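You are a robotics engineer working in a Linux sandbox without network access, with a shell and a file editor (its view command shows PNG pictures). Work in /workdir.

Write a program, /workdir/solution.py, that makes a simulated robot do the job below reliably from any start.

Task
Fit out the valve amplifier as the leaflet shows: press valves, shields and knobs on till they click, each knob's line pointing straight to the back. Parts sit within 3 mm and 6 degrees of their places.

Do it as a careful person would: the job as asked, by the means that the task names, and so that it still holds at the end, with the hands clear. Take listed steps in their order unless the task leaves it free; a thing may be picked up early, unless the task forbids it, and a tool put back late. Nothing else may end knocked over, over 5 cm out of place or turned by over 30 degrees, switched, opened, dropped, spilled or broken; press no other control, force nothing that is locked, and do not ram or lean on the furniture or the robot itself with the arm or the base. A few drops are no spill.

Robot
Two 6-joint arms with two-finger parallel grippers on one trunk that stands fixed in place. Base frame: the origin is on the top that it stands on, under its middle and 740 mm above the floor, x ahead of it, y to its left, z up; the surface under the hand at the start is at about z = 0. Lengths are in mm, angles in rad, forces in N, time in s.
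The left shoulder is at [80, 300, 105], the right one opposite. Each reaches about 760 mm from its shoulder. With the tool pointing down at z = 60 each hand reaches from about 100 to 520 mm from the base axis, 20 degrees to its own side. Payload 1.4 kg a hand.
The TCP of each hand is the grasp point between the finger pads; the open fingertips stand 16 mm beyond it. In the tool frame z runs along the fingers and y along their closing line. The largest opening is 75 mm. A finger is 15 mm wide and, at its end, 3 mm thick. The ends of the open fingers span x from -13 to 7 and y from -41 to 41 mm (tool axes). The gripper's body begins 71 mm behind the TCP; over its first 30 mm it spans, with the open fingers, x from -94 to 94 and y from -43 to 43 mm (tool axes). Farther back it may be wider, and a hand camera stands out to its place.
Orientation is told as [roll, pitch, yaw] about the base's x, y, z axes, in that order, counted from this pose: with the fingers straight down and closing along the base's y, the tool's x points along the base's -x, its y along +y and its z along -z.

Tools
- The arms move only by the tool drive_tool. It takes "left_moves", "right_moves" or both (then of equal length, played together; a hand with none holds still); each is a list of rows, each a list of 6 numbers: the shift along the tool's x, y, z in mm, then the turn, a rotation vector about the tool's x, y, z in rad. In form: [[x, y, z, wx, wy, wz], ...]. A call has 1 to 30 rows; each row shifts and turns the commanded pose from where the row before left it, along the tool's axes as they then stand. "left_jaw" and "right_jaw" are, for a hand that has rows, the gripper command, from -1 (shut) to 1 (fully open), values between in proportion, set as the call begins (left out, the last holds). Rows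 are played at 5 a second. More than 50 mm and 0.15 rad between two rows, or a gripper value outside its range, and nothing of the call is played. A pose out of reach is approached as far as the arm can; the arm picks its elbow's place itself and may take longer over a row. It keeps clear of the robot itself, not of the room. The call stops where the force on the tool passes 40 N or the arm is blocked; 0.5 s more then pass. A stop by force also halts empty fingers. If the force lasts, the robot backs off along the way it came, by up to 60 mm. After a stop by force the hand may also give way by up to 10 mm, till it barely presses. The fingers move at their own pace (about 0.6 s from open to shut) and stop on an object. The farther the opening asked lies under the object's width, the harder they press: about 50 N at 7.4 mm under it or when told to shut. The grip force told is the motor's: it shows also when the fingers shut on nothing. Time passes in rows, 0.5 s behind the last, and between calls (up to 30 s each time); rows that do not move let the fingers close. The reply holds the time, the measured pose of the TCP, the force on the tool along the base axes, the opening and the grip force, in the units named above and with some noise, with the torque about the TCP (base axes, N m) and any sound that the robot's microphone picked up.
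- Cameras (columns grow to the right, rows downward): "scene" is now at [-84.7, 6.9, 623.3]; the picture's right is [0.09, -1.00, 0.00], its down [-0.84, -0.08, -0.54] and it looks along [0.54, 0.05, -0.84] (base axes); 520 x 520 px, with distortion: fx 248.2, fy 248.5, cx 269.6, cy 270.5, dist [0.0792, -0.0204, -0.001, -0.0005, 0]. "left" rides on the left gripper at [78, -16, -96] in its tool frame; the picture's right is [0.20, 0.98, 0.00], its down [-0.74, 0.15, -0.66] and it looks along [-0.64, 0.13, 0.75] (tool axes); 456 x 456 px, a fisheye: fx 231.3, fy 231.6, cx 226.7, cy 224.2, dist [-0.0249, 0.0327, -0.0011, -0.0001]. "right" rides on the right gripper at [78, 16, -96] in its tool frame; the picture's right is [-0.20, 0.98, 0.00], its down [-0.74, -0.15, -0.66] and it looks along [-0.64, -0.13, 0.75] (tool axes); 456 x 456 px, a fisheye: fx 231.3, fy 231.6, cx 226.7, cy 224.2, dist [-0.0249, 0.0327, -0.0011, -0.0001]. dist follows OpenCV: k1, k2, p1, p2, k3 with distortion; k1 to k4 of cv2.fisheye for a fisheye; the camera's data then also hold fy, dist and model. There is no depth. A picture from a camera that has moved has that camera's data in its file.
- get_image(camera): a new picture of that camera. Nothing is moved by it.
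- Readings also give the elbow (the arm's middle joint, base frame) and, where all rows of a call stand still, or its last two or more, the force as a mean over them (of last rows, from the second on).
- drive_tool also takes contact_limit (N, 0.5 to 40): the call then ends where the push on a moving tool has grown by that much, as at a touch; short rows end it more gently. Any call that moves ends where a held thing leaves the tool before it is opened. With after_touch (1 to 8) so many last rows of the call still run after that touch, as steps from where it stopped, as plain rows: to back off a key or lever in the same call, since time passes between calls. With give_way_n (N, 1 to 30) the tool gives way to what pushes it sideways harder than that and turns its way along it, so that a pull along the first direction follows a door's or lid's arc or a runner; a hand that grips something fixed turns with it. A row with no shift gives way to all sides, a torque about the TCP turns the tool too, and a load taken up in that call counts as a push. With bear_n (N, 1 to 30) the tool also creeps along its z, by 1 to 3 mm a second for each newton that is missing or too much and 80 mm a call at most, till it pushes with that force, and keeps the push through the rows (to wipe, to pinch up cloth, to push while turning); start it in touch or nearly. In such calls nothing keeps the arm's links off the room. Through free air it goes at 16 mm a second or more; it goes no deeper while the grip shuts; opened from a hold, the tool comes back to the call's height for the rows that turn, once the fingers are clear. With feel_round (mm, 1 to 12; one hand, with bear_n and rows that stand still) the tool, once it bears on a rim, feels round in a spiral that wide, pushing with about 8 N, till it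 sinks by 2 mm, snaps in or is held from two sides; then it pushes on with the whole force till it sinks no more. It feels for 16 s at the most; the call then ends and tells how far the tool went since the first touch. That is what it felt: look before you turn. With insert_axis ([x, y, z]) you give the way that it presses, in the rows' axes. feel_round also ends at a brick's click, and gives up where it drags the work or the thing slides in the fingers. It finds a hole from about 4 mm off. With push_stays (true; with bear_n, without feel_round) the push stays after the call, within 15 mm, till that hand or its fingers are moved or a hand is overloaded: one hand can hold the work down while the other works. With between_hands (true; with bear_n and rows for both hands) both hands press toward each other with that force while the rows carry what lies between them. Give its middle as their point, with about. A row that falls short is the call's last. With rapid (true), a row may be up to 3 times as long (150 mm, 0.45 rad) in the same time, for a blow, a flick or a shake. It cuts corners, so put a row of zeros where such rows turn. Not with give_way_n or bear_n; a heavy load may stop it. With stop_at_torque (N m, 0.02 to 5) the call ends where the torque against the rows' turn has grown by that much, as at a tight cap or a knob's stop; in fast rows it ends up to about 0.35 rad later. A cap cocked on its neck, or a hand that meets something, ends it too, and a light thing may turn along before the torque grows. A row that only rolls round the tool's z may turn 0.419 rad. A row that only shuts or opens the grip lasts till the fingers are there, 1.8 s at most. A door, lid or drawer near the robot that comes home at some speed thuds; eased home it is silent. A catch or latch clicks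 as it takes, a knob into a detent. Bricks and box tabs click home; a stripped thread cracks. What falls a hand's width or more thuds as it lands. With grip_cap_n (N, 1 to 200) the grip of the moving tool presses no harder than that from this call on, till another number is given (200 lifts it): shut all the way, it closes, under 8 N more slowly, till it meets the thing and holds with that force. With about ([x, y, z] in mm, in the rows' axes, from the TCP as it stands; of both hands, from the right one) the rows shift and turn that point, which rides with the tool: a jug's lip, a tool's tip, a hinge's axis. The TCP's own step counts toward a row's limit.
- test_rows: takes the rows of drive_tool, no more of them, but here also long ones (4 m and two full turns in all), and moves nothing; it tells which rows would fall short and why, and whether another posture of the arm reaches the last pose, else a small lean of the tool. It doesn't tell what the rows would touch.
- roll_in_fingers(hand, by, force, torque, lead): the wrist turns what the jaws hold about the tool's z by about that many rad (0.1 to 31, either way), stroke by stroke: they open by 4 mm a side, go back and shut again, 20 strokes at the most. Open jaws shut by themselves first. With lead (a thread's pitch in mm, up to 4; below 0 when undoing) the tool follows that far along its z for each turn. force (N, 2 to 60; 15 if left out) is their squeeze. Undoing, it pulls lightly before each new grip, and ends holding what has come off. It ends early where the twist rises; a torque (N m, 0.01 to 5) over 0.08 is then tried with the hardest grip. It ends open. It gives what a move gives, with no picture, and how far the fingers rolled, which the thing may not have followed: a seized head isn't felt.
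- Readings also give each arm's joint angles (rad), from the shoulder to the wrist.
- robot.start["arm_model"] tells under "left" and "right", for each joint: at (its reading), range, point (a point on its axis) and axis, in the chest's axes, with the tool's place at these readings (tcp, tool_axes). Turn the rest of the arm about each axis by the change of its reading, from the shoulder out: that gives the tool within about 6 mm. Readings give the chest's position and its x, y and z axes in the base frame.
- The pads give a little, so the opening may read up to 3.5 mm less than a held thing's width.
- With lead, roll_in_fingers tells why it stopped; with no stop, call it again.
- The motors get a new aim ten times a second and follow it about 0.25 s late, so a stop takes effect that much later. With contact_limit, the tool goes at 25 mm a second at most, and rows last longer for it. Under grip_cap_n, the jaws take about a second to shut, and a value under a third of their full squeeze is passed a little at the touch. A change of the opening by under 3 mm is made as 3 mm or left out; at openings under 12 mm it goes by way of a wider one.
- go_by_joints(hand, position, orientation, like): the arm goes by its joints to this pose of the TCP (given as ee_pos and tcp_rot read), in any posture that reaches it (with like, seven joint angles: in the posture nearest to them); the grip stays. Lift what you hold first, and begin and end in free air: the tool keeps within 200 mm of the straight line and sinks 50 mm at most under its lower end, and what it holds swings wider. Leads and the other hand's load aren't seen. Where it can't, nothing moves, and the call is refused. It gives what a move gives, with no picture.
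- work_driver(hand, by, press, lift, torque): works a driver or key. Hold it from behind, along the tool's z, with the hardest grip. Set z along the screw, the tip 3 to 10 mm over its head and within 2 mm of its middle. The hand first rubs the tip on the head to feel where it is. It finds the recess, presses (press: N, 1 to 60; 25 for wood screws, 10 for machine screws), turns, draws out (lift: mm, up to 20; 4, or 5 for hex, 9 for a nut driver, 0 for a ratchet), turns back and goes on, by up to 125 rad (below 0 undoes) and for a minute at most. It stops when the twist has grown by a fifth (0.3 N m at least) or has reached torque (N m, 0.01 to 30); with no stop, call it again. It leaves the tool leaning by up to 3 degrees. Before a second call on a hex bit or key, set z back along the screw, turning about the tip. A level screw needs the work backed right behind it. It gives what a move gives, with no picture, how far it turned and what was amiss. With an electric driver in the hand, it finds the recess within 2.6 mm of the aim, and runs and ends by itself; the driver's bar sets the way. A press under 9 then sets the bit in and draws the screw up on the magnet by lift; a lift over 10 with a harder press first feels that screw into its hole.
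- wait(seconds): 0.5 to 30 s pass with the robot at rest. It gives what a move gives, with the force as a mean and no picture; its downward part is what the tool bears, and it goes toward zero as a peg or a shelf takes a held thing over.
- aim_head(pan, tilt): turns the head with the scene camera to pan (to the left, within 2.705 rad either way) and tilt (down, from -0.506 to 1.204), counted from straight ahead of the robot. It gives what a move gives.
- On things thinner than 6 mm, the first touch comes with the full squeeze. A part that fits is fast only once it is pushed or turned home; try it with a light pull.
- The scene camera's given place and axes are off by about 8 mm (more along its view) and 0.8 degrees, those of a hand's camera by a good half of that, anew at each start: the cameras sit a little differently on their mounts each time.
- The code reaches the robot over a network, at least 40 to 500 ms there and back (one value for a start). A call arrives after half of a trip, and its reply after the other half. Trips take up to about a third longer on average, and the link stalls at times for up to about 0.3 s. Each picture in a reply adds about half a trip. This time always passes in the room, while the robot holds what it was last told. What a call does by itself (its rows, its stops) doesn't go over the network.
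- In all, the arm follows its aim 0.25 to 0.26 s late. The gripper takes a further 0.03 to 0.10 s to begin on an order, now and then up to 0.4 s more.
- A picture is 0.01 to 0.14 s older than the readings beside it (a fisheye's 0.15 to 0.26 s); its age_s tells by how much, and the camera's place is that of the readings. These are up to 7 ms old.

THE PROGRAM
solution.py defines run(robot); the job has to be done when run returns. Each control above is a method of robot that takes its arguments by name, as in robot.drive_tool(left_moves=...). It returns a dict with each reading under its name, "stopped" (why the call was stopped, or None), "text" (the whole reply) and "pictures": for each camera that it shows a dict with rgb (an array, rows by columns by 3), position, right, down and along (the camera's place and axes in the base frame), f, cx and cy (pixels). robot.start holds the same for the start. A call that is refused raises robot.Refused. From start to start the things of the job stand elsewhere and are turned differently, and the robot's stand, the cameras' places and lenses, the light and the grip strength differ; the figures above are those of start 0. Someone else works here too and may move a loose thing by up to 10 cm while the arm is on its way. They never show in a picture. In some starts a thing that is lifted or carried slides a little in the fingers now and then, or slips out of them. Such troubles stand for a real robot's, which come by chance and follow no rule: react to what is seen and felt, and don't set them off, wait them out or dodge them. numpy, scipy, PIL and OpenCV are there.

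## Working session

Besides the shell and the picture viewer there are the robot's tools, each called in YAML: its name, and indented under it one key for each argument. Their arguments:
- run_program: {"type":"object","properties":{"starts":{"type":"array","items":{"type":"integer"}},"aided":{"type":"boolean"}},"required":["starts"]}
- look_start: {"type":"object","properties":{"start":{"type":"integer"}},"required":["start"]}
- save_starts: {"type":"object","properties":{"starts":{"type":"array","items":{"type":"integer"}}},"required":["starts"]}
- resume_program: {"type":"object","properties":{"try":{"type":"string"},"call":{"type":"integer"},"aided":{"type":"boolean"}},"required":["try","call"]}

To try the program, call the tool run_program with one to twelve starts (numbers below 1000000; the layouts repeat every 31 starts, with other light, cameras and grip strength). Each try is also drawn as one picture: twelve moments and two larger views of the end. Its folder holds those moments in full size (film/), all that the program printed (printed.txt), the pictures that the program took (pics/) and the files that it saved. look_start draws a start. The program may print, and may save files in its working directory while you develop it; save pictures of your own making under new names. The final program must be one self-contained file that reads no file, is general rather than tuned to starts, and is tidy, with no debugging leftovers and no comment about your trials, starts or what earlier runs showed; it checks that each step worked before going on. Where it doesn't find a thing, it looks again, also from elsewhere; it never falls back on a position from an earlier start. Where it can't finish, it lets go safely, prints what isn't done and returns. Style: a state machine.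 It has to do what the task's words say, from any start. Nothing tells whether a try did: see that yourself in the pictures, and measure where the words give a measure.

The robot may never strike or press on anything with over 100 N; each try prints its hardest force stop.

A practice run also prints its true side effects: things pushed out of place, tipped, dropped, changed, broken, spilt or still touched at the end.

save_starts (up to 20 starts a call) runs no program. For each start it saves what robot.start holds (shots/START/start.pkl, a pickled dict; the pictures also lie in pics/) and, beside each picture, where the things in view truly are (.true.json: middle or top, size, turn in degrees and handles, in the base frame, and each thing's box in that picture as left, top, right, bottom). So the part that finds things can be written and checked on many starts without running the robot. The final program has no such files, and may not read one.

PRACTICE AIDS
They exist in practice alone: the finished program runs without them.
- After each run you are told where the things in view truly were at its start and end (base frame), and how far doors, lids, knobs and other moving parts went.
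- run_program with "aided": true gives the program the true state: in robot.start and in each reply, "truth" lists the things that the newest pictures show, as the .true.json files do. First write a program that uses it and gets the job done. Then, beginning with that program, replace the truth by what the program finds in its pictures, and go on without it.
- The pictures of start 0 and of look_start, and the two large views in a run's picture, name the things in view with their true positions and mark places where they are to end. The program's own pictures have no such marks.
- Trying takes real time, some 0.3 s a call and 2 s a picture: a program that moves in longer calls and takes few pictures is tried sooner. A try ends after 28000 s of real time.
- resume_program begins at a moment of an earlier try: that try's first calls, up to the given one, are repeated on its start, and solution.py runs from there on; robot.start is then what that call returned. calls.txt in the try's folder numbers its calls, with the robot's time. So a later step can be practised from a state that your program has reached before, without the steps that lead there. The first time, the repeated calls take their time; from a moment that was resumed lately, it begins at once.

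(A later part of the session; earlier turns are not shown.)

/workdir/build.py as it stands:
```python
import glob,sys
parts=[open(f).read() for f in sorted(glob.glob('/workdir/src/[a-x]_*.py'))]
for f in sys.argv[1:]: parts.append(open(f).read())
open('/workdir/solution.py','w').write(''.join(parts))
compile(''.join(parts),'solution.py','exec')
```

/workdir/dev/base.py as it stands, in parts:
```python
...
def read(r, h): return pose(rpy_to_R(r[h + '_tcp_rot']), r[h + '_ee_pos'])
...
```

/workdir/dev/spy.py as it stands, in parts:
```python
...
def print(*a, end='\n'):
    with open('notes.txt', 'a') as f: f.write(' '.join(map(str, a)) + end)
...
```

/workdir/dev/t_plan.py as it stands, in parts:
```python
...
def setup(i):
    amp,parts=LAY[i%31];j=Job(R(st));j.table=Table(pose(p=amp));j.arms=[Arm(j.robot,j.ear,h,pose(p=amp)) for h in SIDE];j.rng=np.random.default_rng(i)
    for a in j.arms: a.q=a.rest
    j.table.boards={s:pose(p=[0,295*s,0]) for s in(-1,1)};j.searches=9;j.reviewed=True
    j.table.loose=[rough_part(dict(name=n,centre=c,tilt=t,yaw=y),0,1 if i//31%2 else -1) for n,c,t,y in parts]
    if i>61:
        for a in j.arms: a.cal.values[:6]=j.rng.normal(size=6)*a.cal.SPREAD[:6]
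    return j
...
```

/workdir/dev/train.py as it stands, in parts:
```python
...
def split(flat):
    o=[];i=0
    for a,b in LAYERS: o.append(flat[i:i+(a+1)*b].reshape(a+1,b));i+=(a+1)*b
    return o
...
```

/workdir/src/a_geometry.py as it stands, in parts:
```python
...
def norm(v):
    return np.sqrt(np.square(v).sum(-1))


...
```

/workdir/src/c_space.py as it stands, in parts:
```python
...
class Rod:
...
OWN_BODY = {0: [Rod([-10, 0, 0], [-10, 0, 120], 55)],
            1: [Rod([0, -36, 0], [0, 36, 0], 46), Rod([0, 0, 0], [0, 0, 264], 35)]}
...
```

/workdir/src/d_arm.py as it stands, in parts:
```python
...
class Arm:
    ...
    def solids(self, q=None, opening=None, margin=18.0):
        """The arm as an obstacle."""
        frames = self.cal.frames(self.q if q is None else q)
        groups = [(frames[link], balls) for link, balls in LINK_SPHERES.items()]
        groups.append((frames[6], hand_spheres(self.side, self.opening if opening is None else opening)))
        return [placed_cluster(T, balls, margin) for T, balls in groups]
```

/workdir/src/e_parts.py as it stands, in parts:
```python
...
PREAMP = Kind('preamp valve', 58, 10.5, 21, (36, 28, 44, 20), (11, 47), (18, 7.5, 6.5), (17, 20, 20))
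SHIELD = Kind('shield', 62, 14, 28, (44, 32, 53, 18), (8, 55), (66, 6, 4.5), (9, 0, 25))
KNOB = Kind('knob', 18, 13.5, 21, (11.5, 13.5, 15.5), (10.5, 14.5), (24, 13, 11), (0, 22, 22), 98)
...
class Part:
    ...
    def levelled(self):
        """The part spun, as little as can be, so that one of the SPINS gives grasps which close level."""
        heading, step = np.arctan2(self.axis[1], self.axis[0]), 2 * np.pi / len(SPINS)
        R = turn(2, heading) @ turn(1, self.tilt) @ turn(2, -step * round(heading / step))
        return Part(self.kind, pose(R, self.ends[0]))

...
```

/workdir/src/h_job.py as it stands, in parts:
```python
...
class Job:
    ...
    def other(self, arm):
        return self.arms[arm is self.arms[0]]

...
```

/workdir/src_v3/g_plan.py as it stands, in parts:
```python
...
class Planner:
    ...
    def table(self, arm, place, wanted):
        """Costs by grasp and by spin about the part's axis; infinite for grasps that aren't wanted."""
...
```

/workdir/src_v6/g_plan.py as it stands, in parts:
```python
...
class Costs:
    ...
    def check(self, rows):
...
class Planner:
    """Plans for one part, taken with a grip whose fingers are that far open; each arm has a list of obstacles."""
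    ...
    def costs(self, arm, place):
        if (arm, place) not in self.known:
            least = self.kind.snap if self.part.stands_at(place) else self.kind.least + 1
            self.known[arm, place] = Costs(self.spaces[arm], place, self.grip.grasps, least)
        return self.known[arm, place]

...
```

```bash
cd /workdir && cat src/d_arm.py src/e_parts.py; cat dev/t_plan.py 2>/dev/null || cat t_plan.py
```

```text
# ---------------------------------------------------------------- the arms

class Setback(Exception):
    """A step did not work; the state machine looks again and tries anew."""


class NoWay(Setback):
    """An arm can't get somewhere; it has touched nothing."""


class Ear:
    """What the microphone has picked up; any reply may tell of it."""
    clicked = popped = False

    def listen(self, reply):
        heard = ' '.join(line for line in reply['text'].splitlines() if line.startswith('heard'))
        self.clicked |= 'snap' in heard or 'click' in heard
        self.popped |= 'pop' in heard
        return reply


class Arm:
    """One arm: its readings, its command, and moves that make up for the friction in its joints."""
    STIFFNESS = np.array([80, 80, 80, 10, 10, 10.0])
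    MOST_LEAD = 0.26

    def __init__(self, robot, ear, name, world):
        self.robot, self.ear, self.name, self.side = robot, ear, name, SIDE[name]
        self.root = pose(p=[60, 300 * self.side, 0])
        self.cal = Calibration(self.side, inv(world) @ self.root)
        self.rest = solve_joints(pose(tool_axes(0.9 * self.side, 0.6), turn(2, 0.9 * self.side) @ [260, 0, 250]))
        self.slack, self.q = np.zeros(6), self.joints_in(robot.start)
        self.command, self.correction, self.unreached = self.q, np.eye(4), deque(maxlen=8)
        self.note(robot.start)

    def joints_in(self, reply):
        R = Rotation.from_euler('xyz', reply[self.name + '_tcp_rot']).as_matrix() @ DOWN
        return solve_joints(inv(self.root) @ pose(R, reply[self.name + '_ee_pos']))

    def pass_through(self, q):
        self.slack, self.q = (self.slack + (q - self.q) / Calibration.MEAN[12:18]).clip(-1, 1), q

    def note(self, reply):
        self.pass_through(self.joints_in(self.ear.listen(reply)))
        self.opening = reply[self.name + '_width']

    @property
    def T(self):
        return self.correction @ self.cal.frames(self.q, self.slack)[6]

    def readings_for(self, T, slack=0.0):
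        return self.cal.readings_for(inv(self.correction) @ T, slack)

    @staticmethod
    def friction(q):
        """How far each joint stays behind its command when it moves up, and when it moves down."""
        torque = gravity_torque(links(q))
        width = [6, 5, 1, 12, 9, 11.5] + np.abs(torque) * [0, 1.8, 3.1, 6, 12, 0]
        return 1e-3 * (np.array([width, -width]) - torque * [0, 0.3, 0.5, 1, 7, 0])

    def look(self, pushing=False):
        """A picture of the hand's camera. Where the print shows, it gives the camera's pose, and a free arm learns from it."""
        picture = self.ear.listen(self.robot.get_image(camera=self.name))['pictures'][self.name]
        T, slope = self.cal.camera(self.q, self.slack)
        view, spread = View(picture, T), slope @ self.cal.covariance @ slope.T + self.cal.NOISE * (40 if pushing else 1)
        for doubt in (1, 10):
            tracked, view.patches, information = track_print(view, doubt * spread)
            if view.patches >= 5:
                view.T = tracked
                break
        if view.patches >= 8 and not pushing:
            self.cal.learn(self.q, self.slack, tracked, information)
        if view.patches >= 5 and not pushing:
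            self.correction = tracked @ inv(self.cal.camera(self.q, self.slack)[0])
        view.arm, view.tool = self, view.T @ inv(self.cal.mount)
        view.hand = placed_cluster(view.tool, hand_spheres(self.side, self.opening))
        view.doubt = 0.35 if view.patches >= 8 else 0.7 if view.patches >= 5 else 3.0 if pushing else 1.4
        return view

    def rows(self, commands):
        """Rows that lead through joint commands, in whole tenths of a mm and mrad, and the command that they end at."""
        aim, rows = links(self.command)[6], []
        for goal in links(np.reshape(commands, (-1, 6)))[:, 6]:
            step = inv(aim) @ goal
            shift, spin = step[:3, 3].round(1), rotvec(step[:3, :3]).round(3)
            rows.append([*map(float, shift), *map(float, spin)])
            aim = aim @ pose(rot(spin), shift)
        return rows, solve_joints(aim)

    def play(self, commands, still=0, opening=None, **options):
        """Plays joint commands as rows, then some rows that stand still."""
        if opening is not None:
            options[self.name + '_jaw'] = float(np.clip(opening / 37.5 - 1, -1, 1))
        while True:
            batch, commands = commands[:28], commands[28:]
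            rows, last = self.rows(batch)
            reply = self.robot.drive_tool(**options, **{self.name + '_moves': rows + [[0.0] * 6] * still * (not commands)})
            short = re.search(r'out of reach.*?row (\d+)(?:.*?short by ([\d.]+))?', reply['text'])
            if len(batch) > 3 and not reply['stopped'] and not short:
                self.pass_through(self.joints_in(reply) + batch[-4] - batch[-1])
            self.note(reply)
            if reply['stopped']:
                self.command = self.q
                raise Setback(f"the {self.name} arm was stopped: {reply['stopped']}")
            if short:
                self.command = self.command_short_of([self.command, *batch][:int(short[1]) + 1], float(short[2] or 0))
                self.unreached.append(self.command)
                raise NoWay(f'the {self.name} arm does not get that far')
            self.command = last
            if not commands:
                return

    def command_short_of(self, commands, shortfall):
        """Where the command stays if the last one fell short by so many mm; the readings tell it best unless the arm pushes."""
        before, last = commands[max(len(commands) - 2, 0)], commands[-1]
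        command = last + (before - last) * min(shortfall / (norm((links(last) - links(before))[6, :3, 3]) + 0.1), 1)
        return command if travel(command - self.q) > 25 else self.q

    def commands_along(self, way, pace):
        """Commands at most pace mm apart that take the joints along a way, each leading by its friction."""
        way, steps = [self.q, *way[1:]], []
        for a, b in zip(way, way[1:]):
            turning = norm((b - a)[[0, 4, 5]]) + abs((b - a)[1:4].sum())
            count = int(max(travel(b - a) / pace, turning / 0.09)) + 1
            steps += list(np.linspace(a, b, count + 1)[1:])
        lead, commands = self.command - self.q, []
        for a, b in zip([self.q] + steps, steps):
            lead = lead + (np.where(b > a, *self.friction(b)) - lead) * np.minimum(np.abs(b - a) / 0.003, 1) ** 2
            commands.append(b + lead)
        return self.within_limits(commands)

    def within_limits(self, commands):
        """The commands, kept inside the joints' ranges and split into steps that a row can take."""
        commands, steps = list(np.clip(commands, JOINT_LOW + 0.02, JOINT_HIGH - 0.02)), []
        for a, b, row in zip([self.command] + commands, commands, np.array(self.rows(commands)[0])):
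            steps += list(np.linspace(a, b, int(max(norm(row[:3]) / 45, norm(row[3:]) / 0.135)) + 2)[1:])
        return steps

    def can_follow(self, way):
        commands = self.commands_along(way, 30)
        picked = commands[::-1][::len(commands) // 30 + 1][::-1]
        return 'short' not in self.robot.test_rows(**{self.name + '_moves': self.rows(picked)[0]})['text']

    def follow(self, way, pace=30, **options):
        if joint_margin(np.array(way)).min() < -0.15:
            raise NoWay(f'the {self.name} arm does not reach that far')
        commands = self.commands_along(way, pace)
        if travel(way[-1] - self.q) > 150:
            self.correction = np.eye(4)
        self.play(commands, 2, **options)
        if len(commands) > 2 and travel(way[-1] - way[-2]) > 20:
            self.recall_command(commands[-1] - commands[-2])

    def take_as_free(self):
        """An arm that touches nothing can't be farther from its command than the friction holds it."""
        up, down = self.friction(self.q)
        self.command = self.q + (self.command - self.q).clip(down - 0.004, up + 0.004)

    def glide(self, way, **options):
        """Follows a way through free air, and makes up for what it stays short."""
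        for _ in range(3):
            self.follow(way, **options)
            self.take_as_free()
            if travel(way[-1] - self.q) < 9:
                return
            way = [self.q, way[-1]]

    def line(self, T, start=None):
        """Joint angles along the straight line of the tool to T."""
        start = self.T if start is None else start
        shift, spin = T[:3, 3] - start[:3, 3], rotvec(T[:3, :3] @ start[:3, :3].T)
        fractions = np.linspace(0, 1, int(max(norm(shift) / 8, norm(spin) / 0.06)) + 2)
        poses = np.array([pose(rot(f * spin) @ start[:3, :3], start[:3, 3] + f * shift) for f in fractions])
        q = self.readings_for(poses)
        return list(self.readings_for(poses, np.sign(q[-1] - q[-2])))

    def settle(self, T, within):
        """Straight moves till the tool is that near to T; it must get at least half as near."""
        for attempt in range(3):
            gap = inv(self.T) @ T
            miss = norm(gap[:3, 3]) + 40 * norm(rotvec(gap[:3, :3]))
            if miss < within * (1 + attempt / 2):
                return
            if attempt == 1:
                self.take_as_free()
            self.follow(self.line(T), pace=5)
        if norm((self.T - T)[:3, 3]) > 2 * within:
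            self.unreached.append(self.q)
            raise Setback(f'the {self.name} hand does not get to its place')

    def lead_to_move(self, direction):
        """The lead at which joints move in a direction; for direction 0, the middle of their friction."""
        up, down = self.friction(self.q)
        return (up + down) / 2 + direction * (up - down) / 2

    def recall_command(self, step):
        """Rows only tell steps, so the reckoned command drifts; joints that have just moved show where it truly is."""
        miss = self.command - self.q - self.lead_to_move(np.sign(step))
        self.command = self.command - 0.35 * miss.clip(-0.02, 0.02) * (np.abs(step) > 0.006)

    def slope(self, point):
        return jacobian(self.cal.frames(self.q), apply(self.T, point))[:3]

    def wrist_step(self, point, goal):
        """Turns of the shoulder and the wrist that bring a point of the tool to the goal, and the wrist's share in mm."""
        slope, step = self.slope(point), np.zeros(6)
        step[[1, 3, 4]] = np.linalg.solve(slope[:, [1, 3, 4]], goal - apply(self.T, point))
        return step, (step * norm(slope.T))[3:5]

    def aim(self, point, goal, within=0.4, tries=10):
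        """Turns the wrist till the shoulder alone would lower the point onto the goal; gives the miss that is left."""
        extra = np.zeros(6)
        for attempt in range(tries + 1):
            step, miss = self.wrist_step(point, goal)
            if np.abs(miss).max() < within or attempt == tries:
                return norm(miss)
            step[1], step[3:5] = 0, step[3:5] * (np.abs(miss) > 0.8 * within)
            before, direction = self.q, np.sign(step)
            self.step_to(self.q + step + self.lead_to_move(direction) + extra * (direction * extra > 0))
            short = step - (self.q - before)
            extra = np.where(direction * short > 0, extra * (direction * extra > 0) + short, 0)
            self.recall_command(self.q - before)

    def step_to(self, command, rows=1):
        self.play(self.within_limits(list(np.linspace(self.command, command, rows + 1)[1:])), still=2)

    def raised(self, T, point, rise):
        """The tool's pose from which the shoulder alone lowers a point of it by rise, to end at T."""
        q = self.readings_for(T)
        q[1] += rise / jacobian(self.cal.frames(q), apply(T, point))[2, 1]
        return self.correction @ self.cal.frames(q)[6]

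    def push(self, T, point, force):
        """Pushes down with a point of the tool, which keeps its height and otherwise takes the pose T."""
        q = self.readings_for(moved(T, (apply(self.T, point) - apply(T, point))[2] * EZ), self.slack)
        self.step_to(q + self.lead_to_move(0) + self.push_lead(q, apply(self.T, point), force), 3)

    def push_till_click(self, T, point, forces):
        with suppress(Setback):
            for force in forces:
                if not self.ear.clicked:
                    self.push(T, point, force)

    def relax(self):
        self.step_to(self.q + self.lead_to_move(0), 4)

    def sink(self, point, height):
        """Takes a point of the tool to a height by the shoulder alone; all other joints rest in their friction."""
        step = np.eye(6)[1] * (height - apply(self.T, point)[2]) / self.slope(point)[2, 1]
        self.step_to(self.q + self.lead_to_move(np.sign(step)))
        self.step_to(self.command + step, int(abs(height - apply(self.T, point)[2]) / 2.5) + 1)

    def leads(self, q, point):
        """The leads that make the joints at q push with a newton along x, y and z, at a point of the world."""
        return jacobian(self.cal.frames(q), np.asarray(point))[..., :3, :] / 1000 * (1 / self.STIFFNESS + self.cal.values[6:12])

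    def push_lead(self, q, point, force):
        return -force * self.leads(q, point)[..., 2, :]

    def push_limit(self, q, point):
        """The hardest push that the joints at q can lead by."""
        lead = self.push_lead(q, point, 1.0)
        spare = np.where(lead > 0, JOINT_HIGH - q, q - JOINT_LOW) - 0.04
        return (spare.clip(0, self.MOST_LEAD) / (np.abs(lead) + 1e-9)).min(-1)

    def grip(self, opening, force=200):
        self.play([], still=1, opening=opening, grip_cap_n=force)

    def solids(self, q=None, opening=None, margin=18.0):
        """The arm as an obstacle."""
        frames = self.cal.frames(self.q if q is None else q)
        groups = [(frames[link], balls) for link, balls in LINK_SPHERES.items()]
        groups.append((frames[6], hand_spheres(self.side, self.opening if opening is None else opening)))
        return [placed_cluster(T, balls, margin) for T, balls in groups]


# ---------------------------------------------------------------- the parts

SPINS = pose(turn(2, np.arange(0, 360, 10) * DEG))


class Grip:
    """Grasps of one width, as poses of the tool in a part's frame, with what they cost and whether they suit a seat."""

    def __init__(self, width, force, grasps, costs, fitting):
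        self.width, self.force, self.grasps, self.costs, self.fitting = width, force, SPINS @ grasps[:, None], costs, fitting


def grip_across(width, heights, tilts, depths, for_seats):
    """A grasp suits a seat if the fingers stay above the foot and the hand's camera does not see the part end on."""
    height, tilt, depth = (g.ravel() for g in np.meshgrid(heights, tilts * DEG, depths))
    end_on = np.abs(np.sin(tilt + 38 * DEG)) < 0.45
    above = height - (16 - depth) * np.cos(tilt) - 7.5 * np.abs(np.sin(tilt)) > 5.4
    return Grip(width, 50, pose(tool_axes(0, tilt), height[:, None] * EZ) @ pose(p=3 * EX - depth[:, None] * EZ),
                0.15 * depth + 0.08 * np.abs(height - heights[0]) + 3 * np.square(tilt - 0.1).clip(max=1) + 3 * end_on,
                above & (np.abs(tilt) < 68 * DEG) & ~end_on & for_seats)


def grip_by_ends(length):
    side, depth = (g.ravel() for g in np.meshgrid((-1, 1), (5, 8, 11)))
    return Grip(length, 12, pose(turn(0, side * np.pi / 2), length / 2 * EZ) @ pose(p=2 * EX - depth[:, None] * EZ),
                0.15 * depth, side == 0)


class Kind:
    """A kind of part. Its frame sits in its foot, with z along its axis and, on a knob, x along its line.

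    width is what the fingers meet at the given heights; the outer ones serve to get it out of a tight spot. Above its
    seat, the foot is carried at lift and lands on a rim at entry; if it has found its way in, the trial push takes it
    below sunk. A push of snap takes it home, and after one of least it stands well enough to be let go and taken again.
    On its side, it rests at the tilt lying."""

    def __init__(self, name, length, radius, width, heights, outer, levels, pushes, lying=90):
        self.name, self.length, self.radius, self.lying = name, length, radius, lying * DEG
        (self.lift, self.entry, self.sunk), (self.trial, self.least, self.snap) = levels, pushes
        self.across = grip_across(width, heights, np.r_[-180:45:7.5, 45:68:3.75, 75:180:7.5], (0, 6, 11), True)
        self.tight = grip_across(width, outer, np.arange(-180, 180, 3), (8, 11), False)
        self.by_ends = grip_by_ends(length) if length < 68 else None


RECTIFIER = Kind('rectifier', 89, 19, 37, (52, 58), (48, 60), (22, 11, 10), (12, 15, 26))
POWER = Kind('power valve', 85, 16, 29.5, (56, 48, 66), (42, 68), (22, 11, 10), (12, 15, 26))
PREAMP = Kind('preamp valve', 58, 10.5, 21, (36, 28, 44, 20), (11, 47), (18, 7.5, 6.5), (17, 20, 20))
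SHIELD = Kind('shield', 62, 14, 28, (44, 32, 53, 18), (8, 55), (66, 6, 4.5), (9, 0, 25))
KNOB = Kind('knob', 18, 13.5, 21, (11.5, 13.5, 15.5), (10.5, 14.5), (24, 13, 11), (0, 22, 22), 98)
KINDS = [RECTIFIER, POWER, PREAMP, SHIELD, KNOB]


class Part:
    def __init__(self, kind, T, tries=0):
        self.kind, self.T, self.tries = kind, T, tries

    @property
    def axis(self):
        return self.T[:3, 2]

    @property
    def ends(self):
        return apply(self.T, [[0, 0, 0], [0, 0, self.kind.length]])

    @property
    def centre(self):
        return self.ends.mean(0)

    @property
    def tilt(self):
        return np.arccos(np.clip(self.T[2, 2], -1, 1))

    def placed(self, centre, axis):
        R = swing(self.axis, axis) @ self.T[:3, :3] if self.axis @ axis > -0.99 else frame_along(axis)
        return Part(self.kind, pose(R, centre - self.kind.length / 2 * axis))

    def changed(self, change):
        return Part(self.kind, change @ self.T)

    def spun(self, angle):
        return Part(self.kind, self.T @ pose(turn(2, angle)))

    def levelled(self):
        """The part spun, as little as can be, so that one of the SPINS gives grasps which close level."""
        heading, step = np.arctan2(self.axis[1], self.axis[0]), 2 * np.pi / len(SPINS)
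        R = turn(2, heading) @ turn(1, self.tilt) @ turn(2, -step * round(heading / step))
        return Part(self.kind, pose(R, self.ends[0]))

    def flipped(self):
        return Part(self.kind, self.T @ pose(turn(0, np.pi), self.kind.length * EZ))

    def end_on_from(self, eye):
        return norm(np.cross(unit(eye - self.centre), self.axis)) < 0.33

    def stands_at(self, seat):
        return self.kind is seat.kind and self.tilt < 15 * DEG and norm((self.ends[0] - seat.ends[0])[:2]) < 6

    def solid(self):
        return Rod(*self.ends, self.kind.radius)

    def blocks(self, seat):
        return self.solid().distance(seat.balls()[:, :3]).min() < seat.kind.radius

    def balls(self):
        r, length = self.kind.radius, self.kind.length
        return np.column_stack([apply(self.T, np.outer(np.linspace(0.6 * r, length - 0.6 * r, 5), EZ)), [r] * 5])


def seats(kind, places, height):
    return [Part(kind, pose(p=[x, y, DECK + height])) for x, y, _ in places]


# The leaflet's steps; within each, the seats that are farthest from the parts come first.
STEPS = [seats(RECTIFIER, LARGE_SOCKETS[:1], 0.5), seats(POWER, LARGE_SOCKETS[:0:-1], 0.5),
         seats(PREAMP, SMALL_SOCKETS[::-1], 0), seats(SHIELD, SMALL_SOCKETS, 1), seats(KNOB, SHAFTS, 2)]
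SEATS = [seat for step in STEPS for seat in step]
import os;os.environ['OPENBLAS_NUM_THREADS']='1'
exec(open('dev/lib.py').read()); exec(open('dev/truth.py').read())
class R:
    def __init__(s,st): s.start=st
st=pickle.load(open(f'shots/0/start.pkl','rb'));LAY=pickle.load(open('data/layouts.tab','rb'))
def setup(i):
    amp,parts=LAY[i%31];j=Job(R(st));j.table=Table(pose(p=amp));j.arms=[Arm(j.robot,j.ear,h,pose(p=amp)) for h in SIDE];j.rng=np.random.default_rng(i)
    for a in j.arms: a.q=a.rest
    j.table.boards={s:pose(p=[0,295*s,0]) for s in(-1,1)};j.searches=9;j.reviewed=True
    j.table.loose=[rough_part(dict(name=n,centre=c,tilt=t,yaw=y),0,1 if i//31%2 else -1) for n,c,t,y in parts]
    if i>61:
        for a in j.arms: a.cal.values[:6]=j.rng.normal(size=6)*a.cal.SPREAD[:6]
    return j
phi=lambda g:int(round(np.arctan2(-g[2,0],-g[2,2])/DEG))
if __name__=='__main__':
  for i in map(int,sys.argv[1:]):
    j=setup(i);out=f'{i}:';T0=time.time()
    for k in KINDS:
        for s in [s for s in SEATS if s.kind is k][:j.table.lacking(k)]: j.table.fitted.append(s)
    for n in range(30):
        t0=time.time()
        if j.choose()!=j.inspect: break
        if j.part.kind is not KNOB: j.part.T=j.part.levelled().spun(0 if j.part.tries%3 else j.rng.uniform(-5,5)*DEG).T
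        try: j.make_plan()
        except Setback: 
            out+=f' [{j.part.kind.name[:3]} {j.part.centre.round()} NONE]'
            if j.part.tries>2: break
            continue
        p=j.plan;k=p.part.kind;j.table.loose.remove(p.part);lim=p.seat and p.arm.push_limit(p.arm.readings_for(p.goal_tool),p.seat.ends[0]);weak=p.seat and lim<k.snap-3
        if p.cost>14 or weak or not p.seat or p.part.tilt>.1: out+=f" {k.name[:3]}{'L'*int(p.part.tilt>.1)}({p.arm.name[0]}{p.cost:.0f}@{phi(p.grasp)}"+(f' weak{lim:.0f}' if weak else '' if p.seat else f' rest{p.goal.tilt/DEG:.0f}')+(' ENDS' if p.grip is k.by_ends else ' narrow' if p.opening<p.grip.width+10 else '')+')'
        if weak: j.table.loose.append(Part(k,moved(p.seat.T,5*EZ),p.part.tries//2))
        elif p.seat: j.table.fitted.append(p.seat)
        else:
            q=Part(k,p.goal.T) if k is not KNOB or p.goal.tilt>1 else p.goal.placed(p.goal.centre*[1,1,0]+(9+j.table.ground(p.goal.centre))*EZ,EZ)
            j.table.loose.append(Part(k,q.T if k is KNOB else q.levelled().T,p.part.tries))
    print(out,len(j.table.fitted),f'legs {n} {time.time()-T0:.0f}s',flush=True)
```

```bash
cd /workdir && cat dev/lib.py | head -30; diff src_v6/c_space.py src/c_space.py; time python3 dev/t_plan.py 10 41 72 103 134 165 196 227 2>&1 | cut -c1-400
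```

```text
import glob,pickle,sys,json,time
for f in sorted(glob.glob('/workdir/src/[a-x]_*.py')): exec(compile(open(f).read(),f,'exec'))
np.set_printoptions(precision=2,suppress=True,linewidth=200)
def shape_net(which):
    w,first,D=(48,24,((1,1),(2,2),(4,1),(1,2),(2,1),(1,1))) if which=='wide' else (32,16,((1,1),(2,2),(4,1),(2,1)))
    B=[(9*w,w),(w,w)];globals().update(BLOCK=B,DILATIONS=D,LAYERS=[(108,first),(4*first,w),*B,(4*w,w),*B*(len(D)+1),(w,14)])
def load_net(name):
    flat=np.load(f'/workdir/data/{name}.npy');o=[];i=0;shape_net('wide' if len(flat)>1e5 else 'narrow')
    for a,b in LAYERS: o.append(flat[i:i+(a+1)*b].reshape(a+1,b));i+=(a+1)*b
    globals()['WEIGHTS']=o
def read_log(f):
    if f.endswith('.pkl'): return pickle.load(open(f,'rb'))
    L=[]
    with open(f,'rb') as h:
        while True:
            try: L.append(pickle.load(h))
            except Exception: return L
89c89
<             1: [Rod([0, -26, 0], [0, 26, 0], 44), Rod([0, 0, 0], [0, 0, 264], 33)]}
---
>             1: [Rod([0, -36, 0], [0, 36, 0], 46), Rod([0, 0, 0], [0, 0, 264], 35)]}
108c108
<         """The room between the hand and the robot's body; from a finger's width on, it counts for ample."""
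---
>         """The room to the robot's body and to postures that it has failed to reach; from a finger's width on, it counts for ample."""
112a113
>         gap = np.min([gap] + [travel(q - failed) / 12 for failed in self.arm.unreached], 0)
10: powL(l10@38) preL(l22@-123 rest90 narrow) preL(l14@56) shiL(r15@-45 rest0) shiL(r25@-52 rest0) 13 legs 16 30s
41: powL(l22@60 weak19) preL(l21@60 narrow) shiL(r30@90 rest90) shiL(r30@105 rest90) shiL(r24@56 weak20) shiL(r23@68 weak14) 13 legs 18 26s
72: powL(l11@38) [pre [-154.  352.   10.] NONE] [pre [-154.  352.   10.] NONE] [pre [-154.  352.   10.] NONE] 5 legs 7 12s
103: powL(l22@60 weak19) [pre [-154.  352.   10.] NONE] [pre [-154.  352.   10.] NONE] [pre [-154.  352.   10.] NONE] 5 legs 8 13s
134: powL(l10@38) preL(l26@-117 rest90 narrow) preL(l16@60) shiL(r15@-45 rest0) shiL(r23@-52 rest0) 13 legs 16 32s
165: powL(l22@60 weak19) [pre [-154.  352.   10.] NONE] [pre [-154.  352.   10.] NONE] [pre [-154.  352.   10.] NONE] 5 legs 8 8s
196: powL(l10@38) preL(l27@-117 rest90 narrow) preL(l16@60) shiL(r15@-45 rest0) shiL(r18@-52 rest0) 13 legs 16 29s
227: powL(l23@60 weak19) preL(l16@60) shiL(r87@98 rest90) shiL(r28@105 rest90 narrow) shiL(l20@-45 rest0) shiL(r22@49) 13 legs 17 31s
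real	3m3.125s
user	2m52.586s
sys	0m9.697s
```

```bash
cd /workdir && cat > dev/t_tight.py <<'EOF'
exec(open('dev/t_plan.py').read().split("if __name__")[0])
OLD={0: [Rod([-10, 0, 0], [-10, 0, 120], 55)],1: [Rod([0, -26, 0], [0, 26, 0], 44), Rod([0, 0, 0], [0, 0, 264], 33)]}
NEW=dict(OWN_BODY)
for i in map(int,sys.argv[1:]):
    j=setup(i)
    part=min(j.table.loose,key=lambda p:norm(p.centre-[-154,352,10]))
    part.T=part.levelled().T
    j.table.loose=[p for p in j.table.loose if p is part or p.kind in (PREAMP,SHIELD,KNOB)]
    for name,body in (('old',OLD),('new',NEW),('none',{})):
        OWN_BODY.clear();OWN_BODY.update(body)
        out=f'{i} {name}:'
        for grip,play in ((part.kind.across,13),(part.kind.across,7),(part.kind.tight,8),(part.kind.by_ends,13)):
            obstacles={arm: j.table.solids(part)+j.other(arm).solids(j.other(arm).rest,75) for arm in j.arms}
            pl=Planner(j.table,obstacles,part,grip,grip.width+play,j.rng)
            c=pl.costs(j.arms[0],part);c.check(slice(None))
            out+=f' n={int((c.values<np.inf).sum())} best={c.values.min():.1f};'
        print(out,flush=True)
EOF
python3 dev/t_tight.py 10 41 72 103 165
```

```text
10 old: n=0 best=inf; n=2 best=7.3; n=13 best=3.2; n=0 best=inf;
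10 new: n=0 best=inf; n=0 best=inf; n=9 best=5.3; n=0 best=inf;
10 none: n=69 best=2.4; n=100 best=2.2; n=184 best=2.2; n=9 best=1.7;
41 old: n=0 best=inf; n=6 best=5.7; n=10 best=3.7; n=0 best=inf;
41 new: n=0 best=inf; n=4 best=7.8; n=7 best=5.6; n=0 best=inf;
41 none: n=81 best=2.5; n=121 best=2.3; n=180 best=2.4; n=9 best=1.7;
72 old: n=0 best=inf; n=0 best=inf; n=0 best=inf; n=0 best=inf;
72 new: n=0 best=inf; n=0 best=inf; n=0 best=inf; n=0 best=inf;
72 none: n=15 best=3.3; n=29 best=2.6; n=65 best=2.4; n=4 best=8.0;
103 old: n=0 best=inf; n=0 best=inf; n=0 best=inf; n=0 best=inf;
103 new: n=0 best=inf; n=0 best=inf; n=0 best=inf; n=0 best=inf;
103 none: n=25 best=3.7; n=60 best=2.9; n=56 best=2.8; n=6 best=1.8;
165 old: n=0 best=inf; n=0 best=inf; n=1 best=10.5; n=0 best=inf;
165 new: n=0 best=inf; n=0 best=inf; n=0 best=inf; n=0 best=inf;
165 none: n=43 best=3.8; n=83 best=2.8; n=92 best=2.8; n=9 best=1.7;
```

look_start:
  start: 10

```text
time_s: 0.0
left_ee_pos: [397.0, 294.3, 119.4]
left_tcp_rot: [-0.009, 0.003, 0.005]
left_ft_force: [0.0, 0.1, -0.1]
left_torque: [-0.02, 0.0, -0.04]
left_width: 74.9
left_gripper_force: 0.2
left_joint angles: [0.01, 0.431, 0.0, 1.321, 1.393, 1.562, 0.016]
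left_elbow: [189.9, 299.1, 345.1]
right_ee_pos: [398.3, -293.8, 126.1]
right_tcp_rot: [0.014, 0.005, -0.004]
right_ft_force: [-0.3, 1.1, -0.9]
right_torque: [-0.01, 0.01, 0.03]
right_width: 74.9
right_gripper_force: 0.0
right_joint angles: [0.01, 0.438, 0.0, 1.285, 1.424, 1.557, 0.014]
right_elbow: [192.0, -298.9, 344.0]
chest position: [0.0, 0.0, 105.0]
chest axes: [[1.0, 0.0, 0.0], [0.0, 1.0, 0.0], [0.0, 0.0, 1.0]]
head pan, tilt: [-0.045, 1.068]
pictures: runs/034_start10/pics/000_scene.png, runs/034_start10/pics/000_right.png, runs/034_start10/pics/000_left.png
```

```bash
cd /workdir && cat src/b_amp.py | sed -n 100,212p; python3 - <<'EOF'
import pickle,numpy as np
L=pickle.load(open('data/layouts.tab','rb'))
for i in range(31):
    amp,parts=L[i]
    for n,c,t,y in parts:
        p=np.array(c)
        if t>20: print(i,np.round(amp),n,np.round(p),round(t),round(y))
EOF
```

```text
    Gives the pose, the number of patches that agree with it and their information matrix."""
    prior, x = np.linalg.cholesky(np.linalg.inv(spread)).T, np.zeros(6)
    doubt = np.sqrt(np.trace(spread[3:, 3:]) + 200 ** 2 * np.trace(spread[:3, :3]))
    if doubt > 5:
        x[3:] = print_shift(view) @ view.T[:3, :3]
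    for search, slack in ((14, 4.0), (7, 1.5), (3, 0.5), (2, 0.3))[0 if doubt > 5 else 1 if doubt > 1.5 else 2:]:
        places, pixels = match_print(view, nudged(view.T, x), search)
        if len(places) < 3:
            return view.T, 0, np.zeros((6, 6))

        def misfit(x):
            return (view.project(places, nudged(view.T, x)) - pixels) / slack

        for _ in range(8):
            error = misfit(x)
            slope = np.stack([(misfit(x + d) - error).ravel() / 1e-5 for d in 1e-5 * np.eye(6)], 1)
            weight = np.repeat(1 / (1 + np.square(error).sum(1) / 2), 2)
            information = slope.T @ (weight[:, None] * slope)
            x = x - np.linalg.solve(information + prior.T @ prior, slope.T @ (weight * error.ravel()) + prior.T @ prior @ x)
    return nudged(view.T, x), int((norm(error) * slack < 0.8).sum()), information


def level_grid(low, high, cell, height):
    x, y = np.meshgrid(*(np.arange(a, b + 1, cell) for a, b in zip(low, high)), indexing='ij')
    return np.stack([x, y, np.full(x.shape, height)], -1)


def best_outline(image, grid, outline, half, yaws):
    """The score and the level pose at which outline(x, y), a table of weights, fits an image on a grid best."""
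    cell, found = grid[1, 0, 0] - grid[0, 0, 0], []
    for yaw in yaws * DEG:
        model = outline(*np.moveaxis(level_grid(-half, half, cell, 0) @ turn(2, yaw), -1, 0)[:2]).astype(np.float32)
        score, at = peak(cv2.matchTemplate(image.astype(np.float32), model, cv2.TM_CCORR))
        found.append((score / model.clip(0).sum(), yaw, *(grid[0, 0, :2] + half + cell * at)))
    score, yaw, x, y = max(found)
    return score, pose(turn(2, yaw), [x, y, 0])


def locate_amplifier(view):
    """The world frame in the base frame, from the red deck in a view of the scene camera, or None."""
    def outline(x, y):
        deck, front = (np.abs(x) < 95) & (np.abs(y) < 170), (x > -135) & (x < -95) & (np.abs(y) < 170)
        return np.where(deck, 1.0 * ((x < 10) | (np.abs(y) < 80)), np.where(front, 0, -1.5))

    grid = level_grid((60, -440), (560, 440), 4.0, DECK)
    r, g, b = np.moveaxis(sample(view.rgb, view.project(grid)).astype(np.float32) + 4, -1, 0)
    redness = np.log(r * b / g ** 2)
    red = (redness > 0.5 * np.percentile(redness, 95)) & (r > 1.3 * g)
    score, world = best_outline(red, grid, outline, np.array([140, 210]), np.arange(-30, 31, 3))
    return world if score > 0.4 else None


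# ---------------------------------------------------------------- calibration

class Calibration:
    """Where an arm's hand truly is for given readings; learnt from pictures of the print.

    Its values: joint offsets, sag per unit of gravity torque, backlash, camera mount and the pose of the base."""
    MEAN = np.concatenate([np.zeros(6), np.array([0, 0.04, 0.04, 0.24, 0.6, 0.16]) * DEG,
                           np.array([0.17, 0.03, 0.03, 0.03, 0.07, 0.07]) * DEG, np.zeros(12)])
    SPREAD = np.concatenate([np.array([0.8, 0.8, 0.8, 2.5, 1.2, 1.5]) * DEG, np.array([0.01, 0.03, 0.04, 0.1, 0.15, 0.1]) * DEG,
                             np.full(6, 0.02 * DEG), [0.5 * DEG] * 3, [4.0] * 3, [0.8 * DEG] * 2, [3 * DEG, 15, 15, 3]])
    NOISE = np.diag(np.square([0.08 * DEG] * 3 + [0.3] * 3))

    def __init__(self, side, base):
        self.nominal_mount, self.nominal_base = camera_mount(side), base
        self.values, self.covariance = self.MEAN.copy(), np.diag(self.SPREAD ** 2)
        self.samples = []

    @property
    def mount(self):
        return nudged(self.nominal_mount, self.values[18:24])

    @property
    def base(self):
        return nudged(self.nominal_base, self.values[24:])

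    def joint_error(self, q, slack):
        v = self.values
        return v[:6] + v[6:12] * gravity_torque(links(q)) - v[12:18] * slack

    def frames(self, q, slack=0.0):
        return self.base @ links(q + self.joint_error(q, slack))

    def readings_for(self, T, slack=0.0):
        true = solve_joints(inv(self.base) @ T)
        return true - self.joint_error(true - self.joint_error(true, slack), slack)

    def camera(self, q, slack):
        """The camera's pose, and how it turns and shifts, in its own axes, with each of the values."""
        frames = self.frames(q, slack)
        T, base, torque = frames[6] @ self.mount, self.base, gravity_torque(links(q))
        by_joints = np.roll(jacobian(frames, T[:3, 3]), 3, 0)
        by_base = np.block([[base[:3, :3], np.zeros((3, 3))],
                            [np.cross(base[:3, :3].T, T[:3, 3] - base[:3, 3]).T, base[:3, :3]]])
        own = np.kron(np.eye(2), T[:3, :3].T)
        return T, np.hstack([own @ by_joints, own @ by_joints * torque, -own @ by_joints * slack, np.eye(6), own @ by_base])

    def learn(self, q, slack, T, information):
        weight = np.linalg.inv(np.linalg.inv(information + 1e-4 * np.eye(6)) + self.NOISE)
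        self.samples = self.samples[:20] + self.samples[20:][-40:] + [(q, slack, T, weight)]
        for _ in range(3 if len(self.samples) < 8 else 1):
            normal, pull = np.diag(self.SPREAD ** -2), (self.MEAN - self.values) / self.SPREAD ** 2
            for k, (q, slack, T, weight) in enumerate(self.samples):
                model, slope = self.camera(q, slack)
                gap = inv(model) @ T
                error = np.concatenate([rotvec(gap[:3, :3]), gap[:3, 3]])
                if 5 < len(self.samples) != k + 1:
                    weight = weight / (1 + error @ weight @ error / 30)
                normal, pull = normal + slope.T @ weight @ slope, pull + slope.T @ weight @ error
            self.covariance = np.linalg.inv(normal)
            self.values = self.values + self.covariance @ pull
0 [285.  50.   0.] valve shield [  73. -208.   23.] 90 143
0 [285.  50.   0.] valve shield [  40. -307.   23.] 90 -138
0 [285.  50.   0.] valve shield [  40. -387.   23.] 90 -178
0 [285.  50.   0.] control knob [-104. -330.   12.] 98 -76
1 [285.  50.   0.] small preamp valve [-109.  442.   10.] 91 -69
1 [285.  50.   0.] small preamp valve [-91. 322.  16.] 112 179
1 [285.  50.   0.] valve shield [  23. -218.   23.] 90 128
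1 [285.  50.   0.] valve shield [ 139. -380.   14.] 90 140
2 [ 235. -100.    0.] small preamp valve [-62. 357.  19.] 91 44
2 [ 235. -100.    0.] valve shield [  59. -188.   14.] 90 84
2 [ 235. -100.    0.] valve shield [  82. -306.   23.] 89 108
2 [ 235. -100.    0.] valve shield [  51. -367.   23.] 90 -126
3 [285.  50.   0.] small preamp valve [-143.  377.   10.] 91 1
3 [285.  50.   0.] valve shield [  69. -205.   23.] 90 -126
3 [285.  50.   0.] valve shield [  73. -289.   23.] 89 111
3 [285.  50.   0.] valve shield [  84. -378.   22.] 106 -50
4 [285. -50.   0.] small preamp valve [-75. 379.  19.] 91 40
4 [285. -50.   0.] valve shield [  27. -223.   23.] 90 -171
4 [285. -50.   0.] valve shield [ 155. -301.   14.] 90 -170
4 [285. -50.   0.] control knob [ -88. -349.   15.] 33 61
5 [285. -50.   0.] small preamp valve [-138.  306.   10.] 91 0
5 [285. -50.   0.] valve shield [  88. -250.   22.] 75 -3
5 [285. -50.   0.] valve shield [  35. -279.   23.] 90 -40
5 [285. -50.   0.] valve shield [  74. -357.   23.] 90 -37
6 [285. -50.   0.] small preamp valve [-70. 343.  19.] 91 25
6 [285. -50.   0.] valve shield [  69. -253.   23.] 91 42
6 [285. -50.   0.] valve shield [-163. -470.   14.] 90 -134
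6 [285. -50.   0.] valve shield [  54. -361.   23.] 89 62
7 [285. -50.   0.] valve shield [  46. -264.   23.] 90 40
7 [285. -50.   0.] valve shield [ 113. -207.   14.] 90 -6
7 [285. -50.   0.] valve shield [  16. -376.   23.] 90 20
7 [285. -50.   0.] small preamp valve [-134.  383.   10.] 89 -4
8 [285. -50.   0.] small preamp valve [-128.  366.   10.] 91 32
8 [285. -50.   0.] small preamp valve [-95. 342.  15.] 77 131
8 [285. -50.   0.] valve shield [  32. -212.   23.] 90 158
8 [285. -50.   0.] valve shield [  -8. -382.   23.] 90 50
8 [285. -50.   0.] valve shield [  92. -268.   21.] 103 -2
9 [ 235. -100.    0.] small preamp valve [-92. 351.  16.] 110 -140
9 [ 235. -100.    0.] valve shield [  25. -219.   23.] 90 -30
9 [ 235. -100.    0.] valve shield [  88. -302.   21.] 76 1
9 [ 235. -100.    0.] valve shield [  52. -371.   23.] 90 32
9 [ 235. -100.    0.] control knob [ -92. -317.   14.] 27 10
10 [285. -50.   0.] small preamp valve [-154.  352.   10.] 91 -169
10 [285. -50.   0.] valve shield [  50. -228.   23.] 90 -84
10 [285. -50.   0.] valve shield [  89. -348.   21.] 104 -58
10 [285. -50.   0.] power valve [-86. 307.  22.] 78 -173
11 [285.  50.   0.] small preamp valve [-109.  375.   10.] 91 -173
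11 [285.  50.   0.] valve shield [  41. -206.   23.] 89 128
11 [285.  50.   0.] valve shield [  64. -304.   23.] 91 -116
11 [285.  50.   0.] valve shield [  88. -360.   21.] 76 -57
12 [285.  50.   0.] small preamp valve [-135.  274.   10.] 91 -129
12 [285.  50.   0.] valve shield [  72. -202.   23.] 90 52
13 [285.  50.   0.] small preamp valve [-146.  348.   10.] 91 -13
14 [285. -50.   0.] valve shield [  36. -284.   23.] 90 47
14 [285. -50.   0.] valve shield [  65. -340.   23.] 90 -75
15 [285.   0.   0.] valve shield [ 127. -364.   14.] 90 -2
15 [285.   0.   0.] valve shield [  69. -292.   23.] 90 -44
15 [285.   0.   0.] control knob [ -88. -365.   15.] 34 -146
15 [285.   0.   0.] small preamp valve [-125.  358.   10.] 91 -43
16 [285.   0.   0.] valve shield [  90. -194.   18.] 99 63
16 [285.   0.   0.] valve shield [  70. -334.   23.] 90 68
16 [285.   0.   0.] valve shield [  44. -385.   23.] 90 177
17 [285. -50.   0.] small preamp valve [-122.  381.   10.] 89 14
17 [285. -50.   0.] small preamp valve [-129.  271.   10.] 91 48
17 [285. -50.   0.] valve shield [  27. -213.   23.] 89 13
17 [285. -50.   0.] valve shield [ -39. -218.   23.] 91 -44
18 [285. -50.   0.] valve shield [ 106. -189.   14.] 90 -100
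18 [285. -50.   0.] valve shield [  51. -335.   23.] 90 126
19 [285. -50.   0.] valve shield [ -58. -405.   14.] 90 -87
19 [285. -50.   0.] valve shield [  73. -381.   23.] 91 21
20 [285.  50.   0.] small preamp valve [-63. 348.  19.] 89 4
20 [285.  50.   0.] valve shield [  28. -219.   23.] 91 154
20 [285.  50.   0.] valve shield [  49. -340.   23.] 90 147
21 [285.  50.   0.] valve shield [  60. -215.   23.] 90 77
21 [285.  50.   0.] valve shield [  75. -280.   23.] 90 45
21 [285.  50.   0.] valve shield [  63. -358.   23.] 90 -29
22 [285.  50.   0.] control knob [ -90. -323.   14.] 28 -31
23 [285. -50.   0.] small preamp valve [-137.  250.   10.] 91 -137
23 [285. -50.   0.] valve shield [  42. -251.   23.] 90 -67
23 [285. -50.   0.] valve shield [ -82. -407.   14.] 90 -116
23 [285. -50.   0.] valve shield [   8. -376.   23.] 90 62
24 [285.  50.   0.] valve shield [  67. -215.   23.] 89 130
24 [285.  50.   0.] valve shield [  64. -320.   23.] 89 121
24 [285.  50.   0.] valve shield [  49. -379.   23.] 91 148
25 [285.  50.   0.] valve shield [  35. -306.   23.] 90 65
25 [285.  50.   0.] valve shield [-109. -394.   14.] 90 -167
25 [285.  50.   0.] valve shield [  39. -219.   23.] 90 -82
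26 [ 235. -100.    0.] small preamp valve [-105.  384.   10.] 91 153
26 [ 235. -100.    0.] valve shield [  17. -206.   23.] 90 5
26 [ 235. -100.    0.] valve shield [ 196. -237.   14.] 90 -3
26 [ 235. -100.    0.] valve shield [  16. -376.   23.] 90 18
27 [285. -50.   0.] valve shield [  60. -241.   23.] 90 96
27 [285. -50.   0.] valve shield [  22. -378.   23.] 90 -168
28 [285.  50.   0.] valve shield [  65. -302.   23.] 90 -34
28 [285.  50.   0.] valve shield [ 165. -354.   14.] 90 -171
28 [285.  50.   0.] control knob [ -90. -375.   14.] 27 -92
29 [285. -50.   0.] small preamp valve [-130.  297.   10.] 89 -126
29 [285. -50.   0.] valve shield [  55. -248.   23.] 90 113
29 [285. -50.   0.] valve shield [  94. -345.   20.] 78 -2
30 [285. -50.   0.] valve shield [  14. -222.   23.] 91 156
30 [285. -50.   0.] valve shield [  80. -254.   23.] 89 -125
30 [285. -50.   0.] valve shield [  58. -339.   23.] 91 56
```

View /workdir/runs/034_start10/pics/000_scene.png

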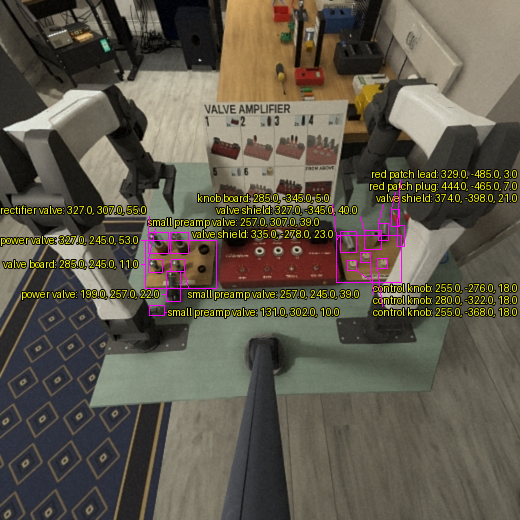

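```bash
cd /workdir && python3 build.py && cp -r src src_v7 && wc solution.py && grep -n "open(\|pickle\|truth\|import " solution.py | cut -c1-160
```

```text
  3462  14922 282843 solution.py
1:import base64
2:import copy
3:import re
4:import zlib
5:from collections import deque, namedtuple
6:from contextlib import suppress
7:from itertools import chain, islice
9:import cv2
10:import numpy as np
11:from scipy.optimize import least_squares
12:from scipy.spatial.transform import Rotation
```

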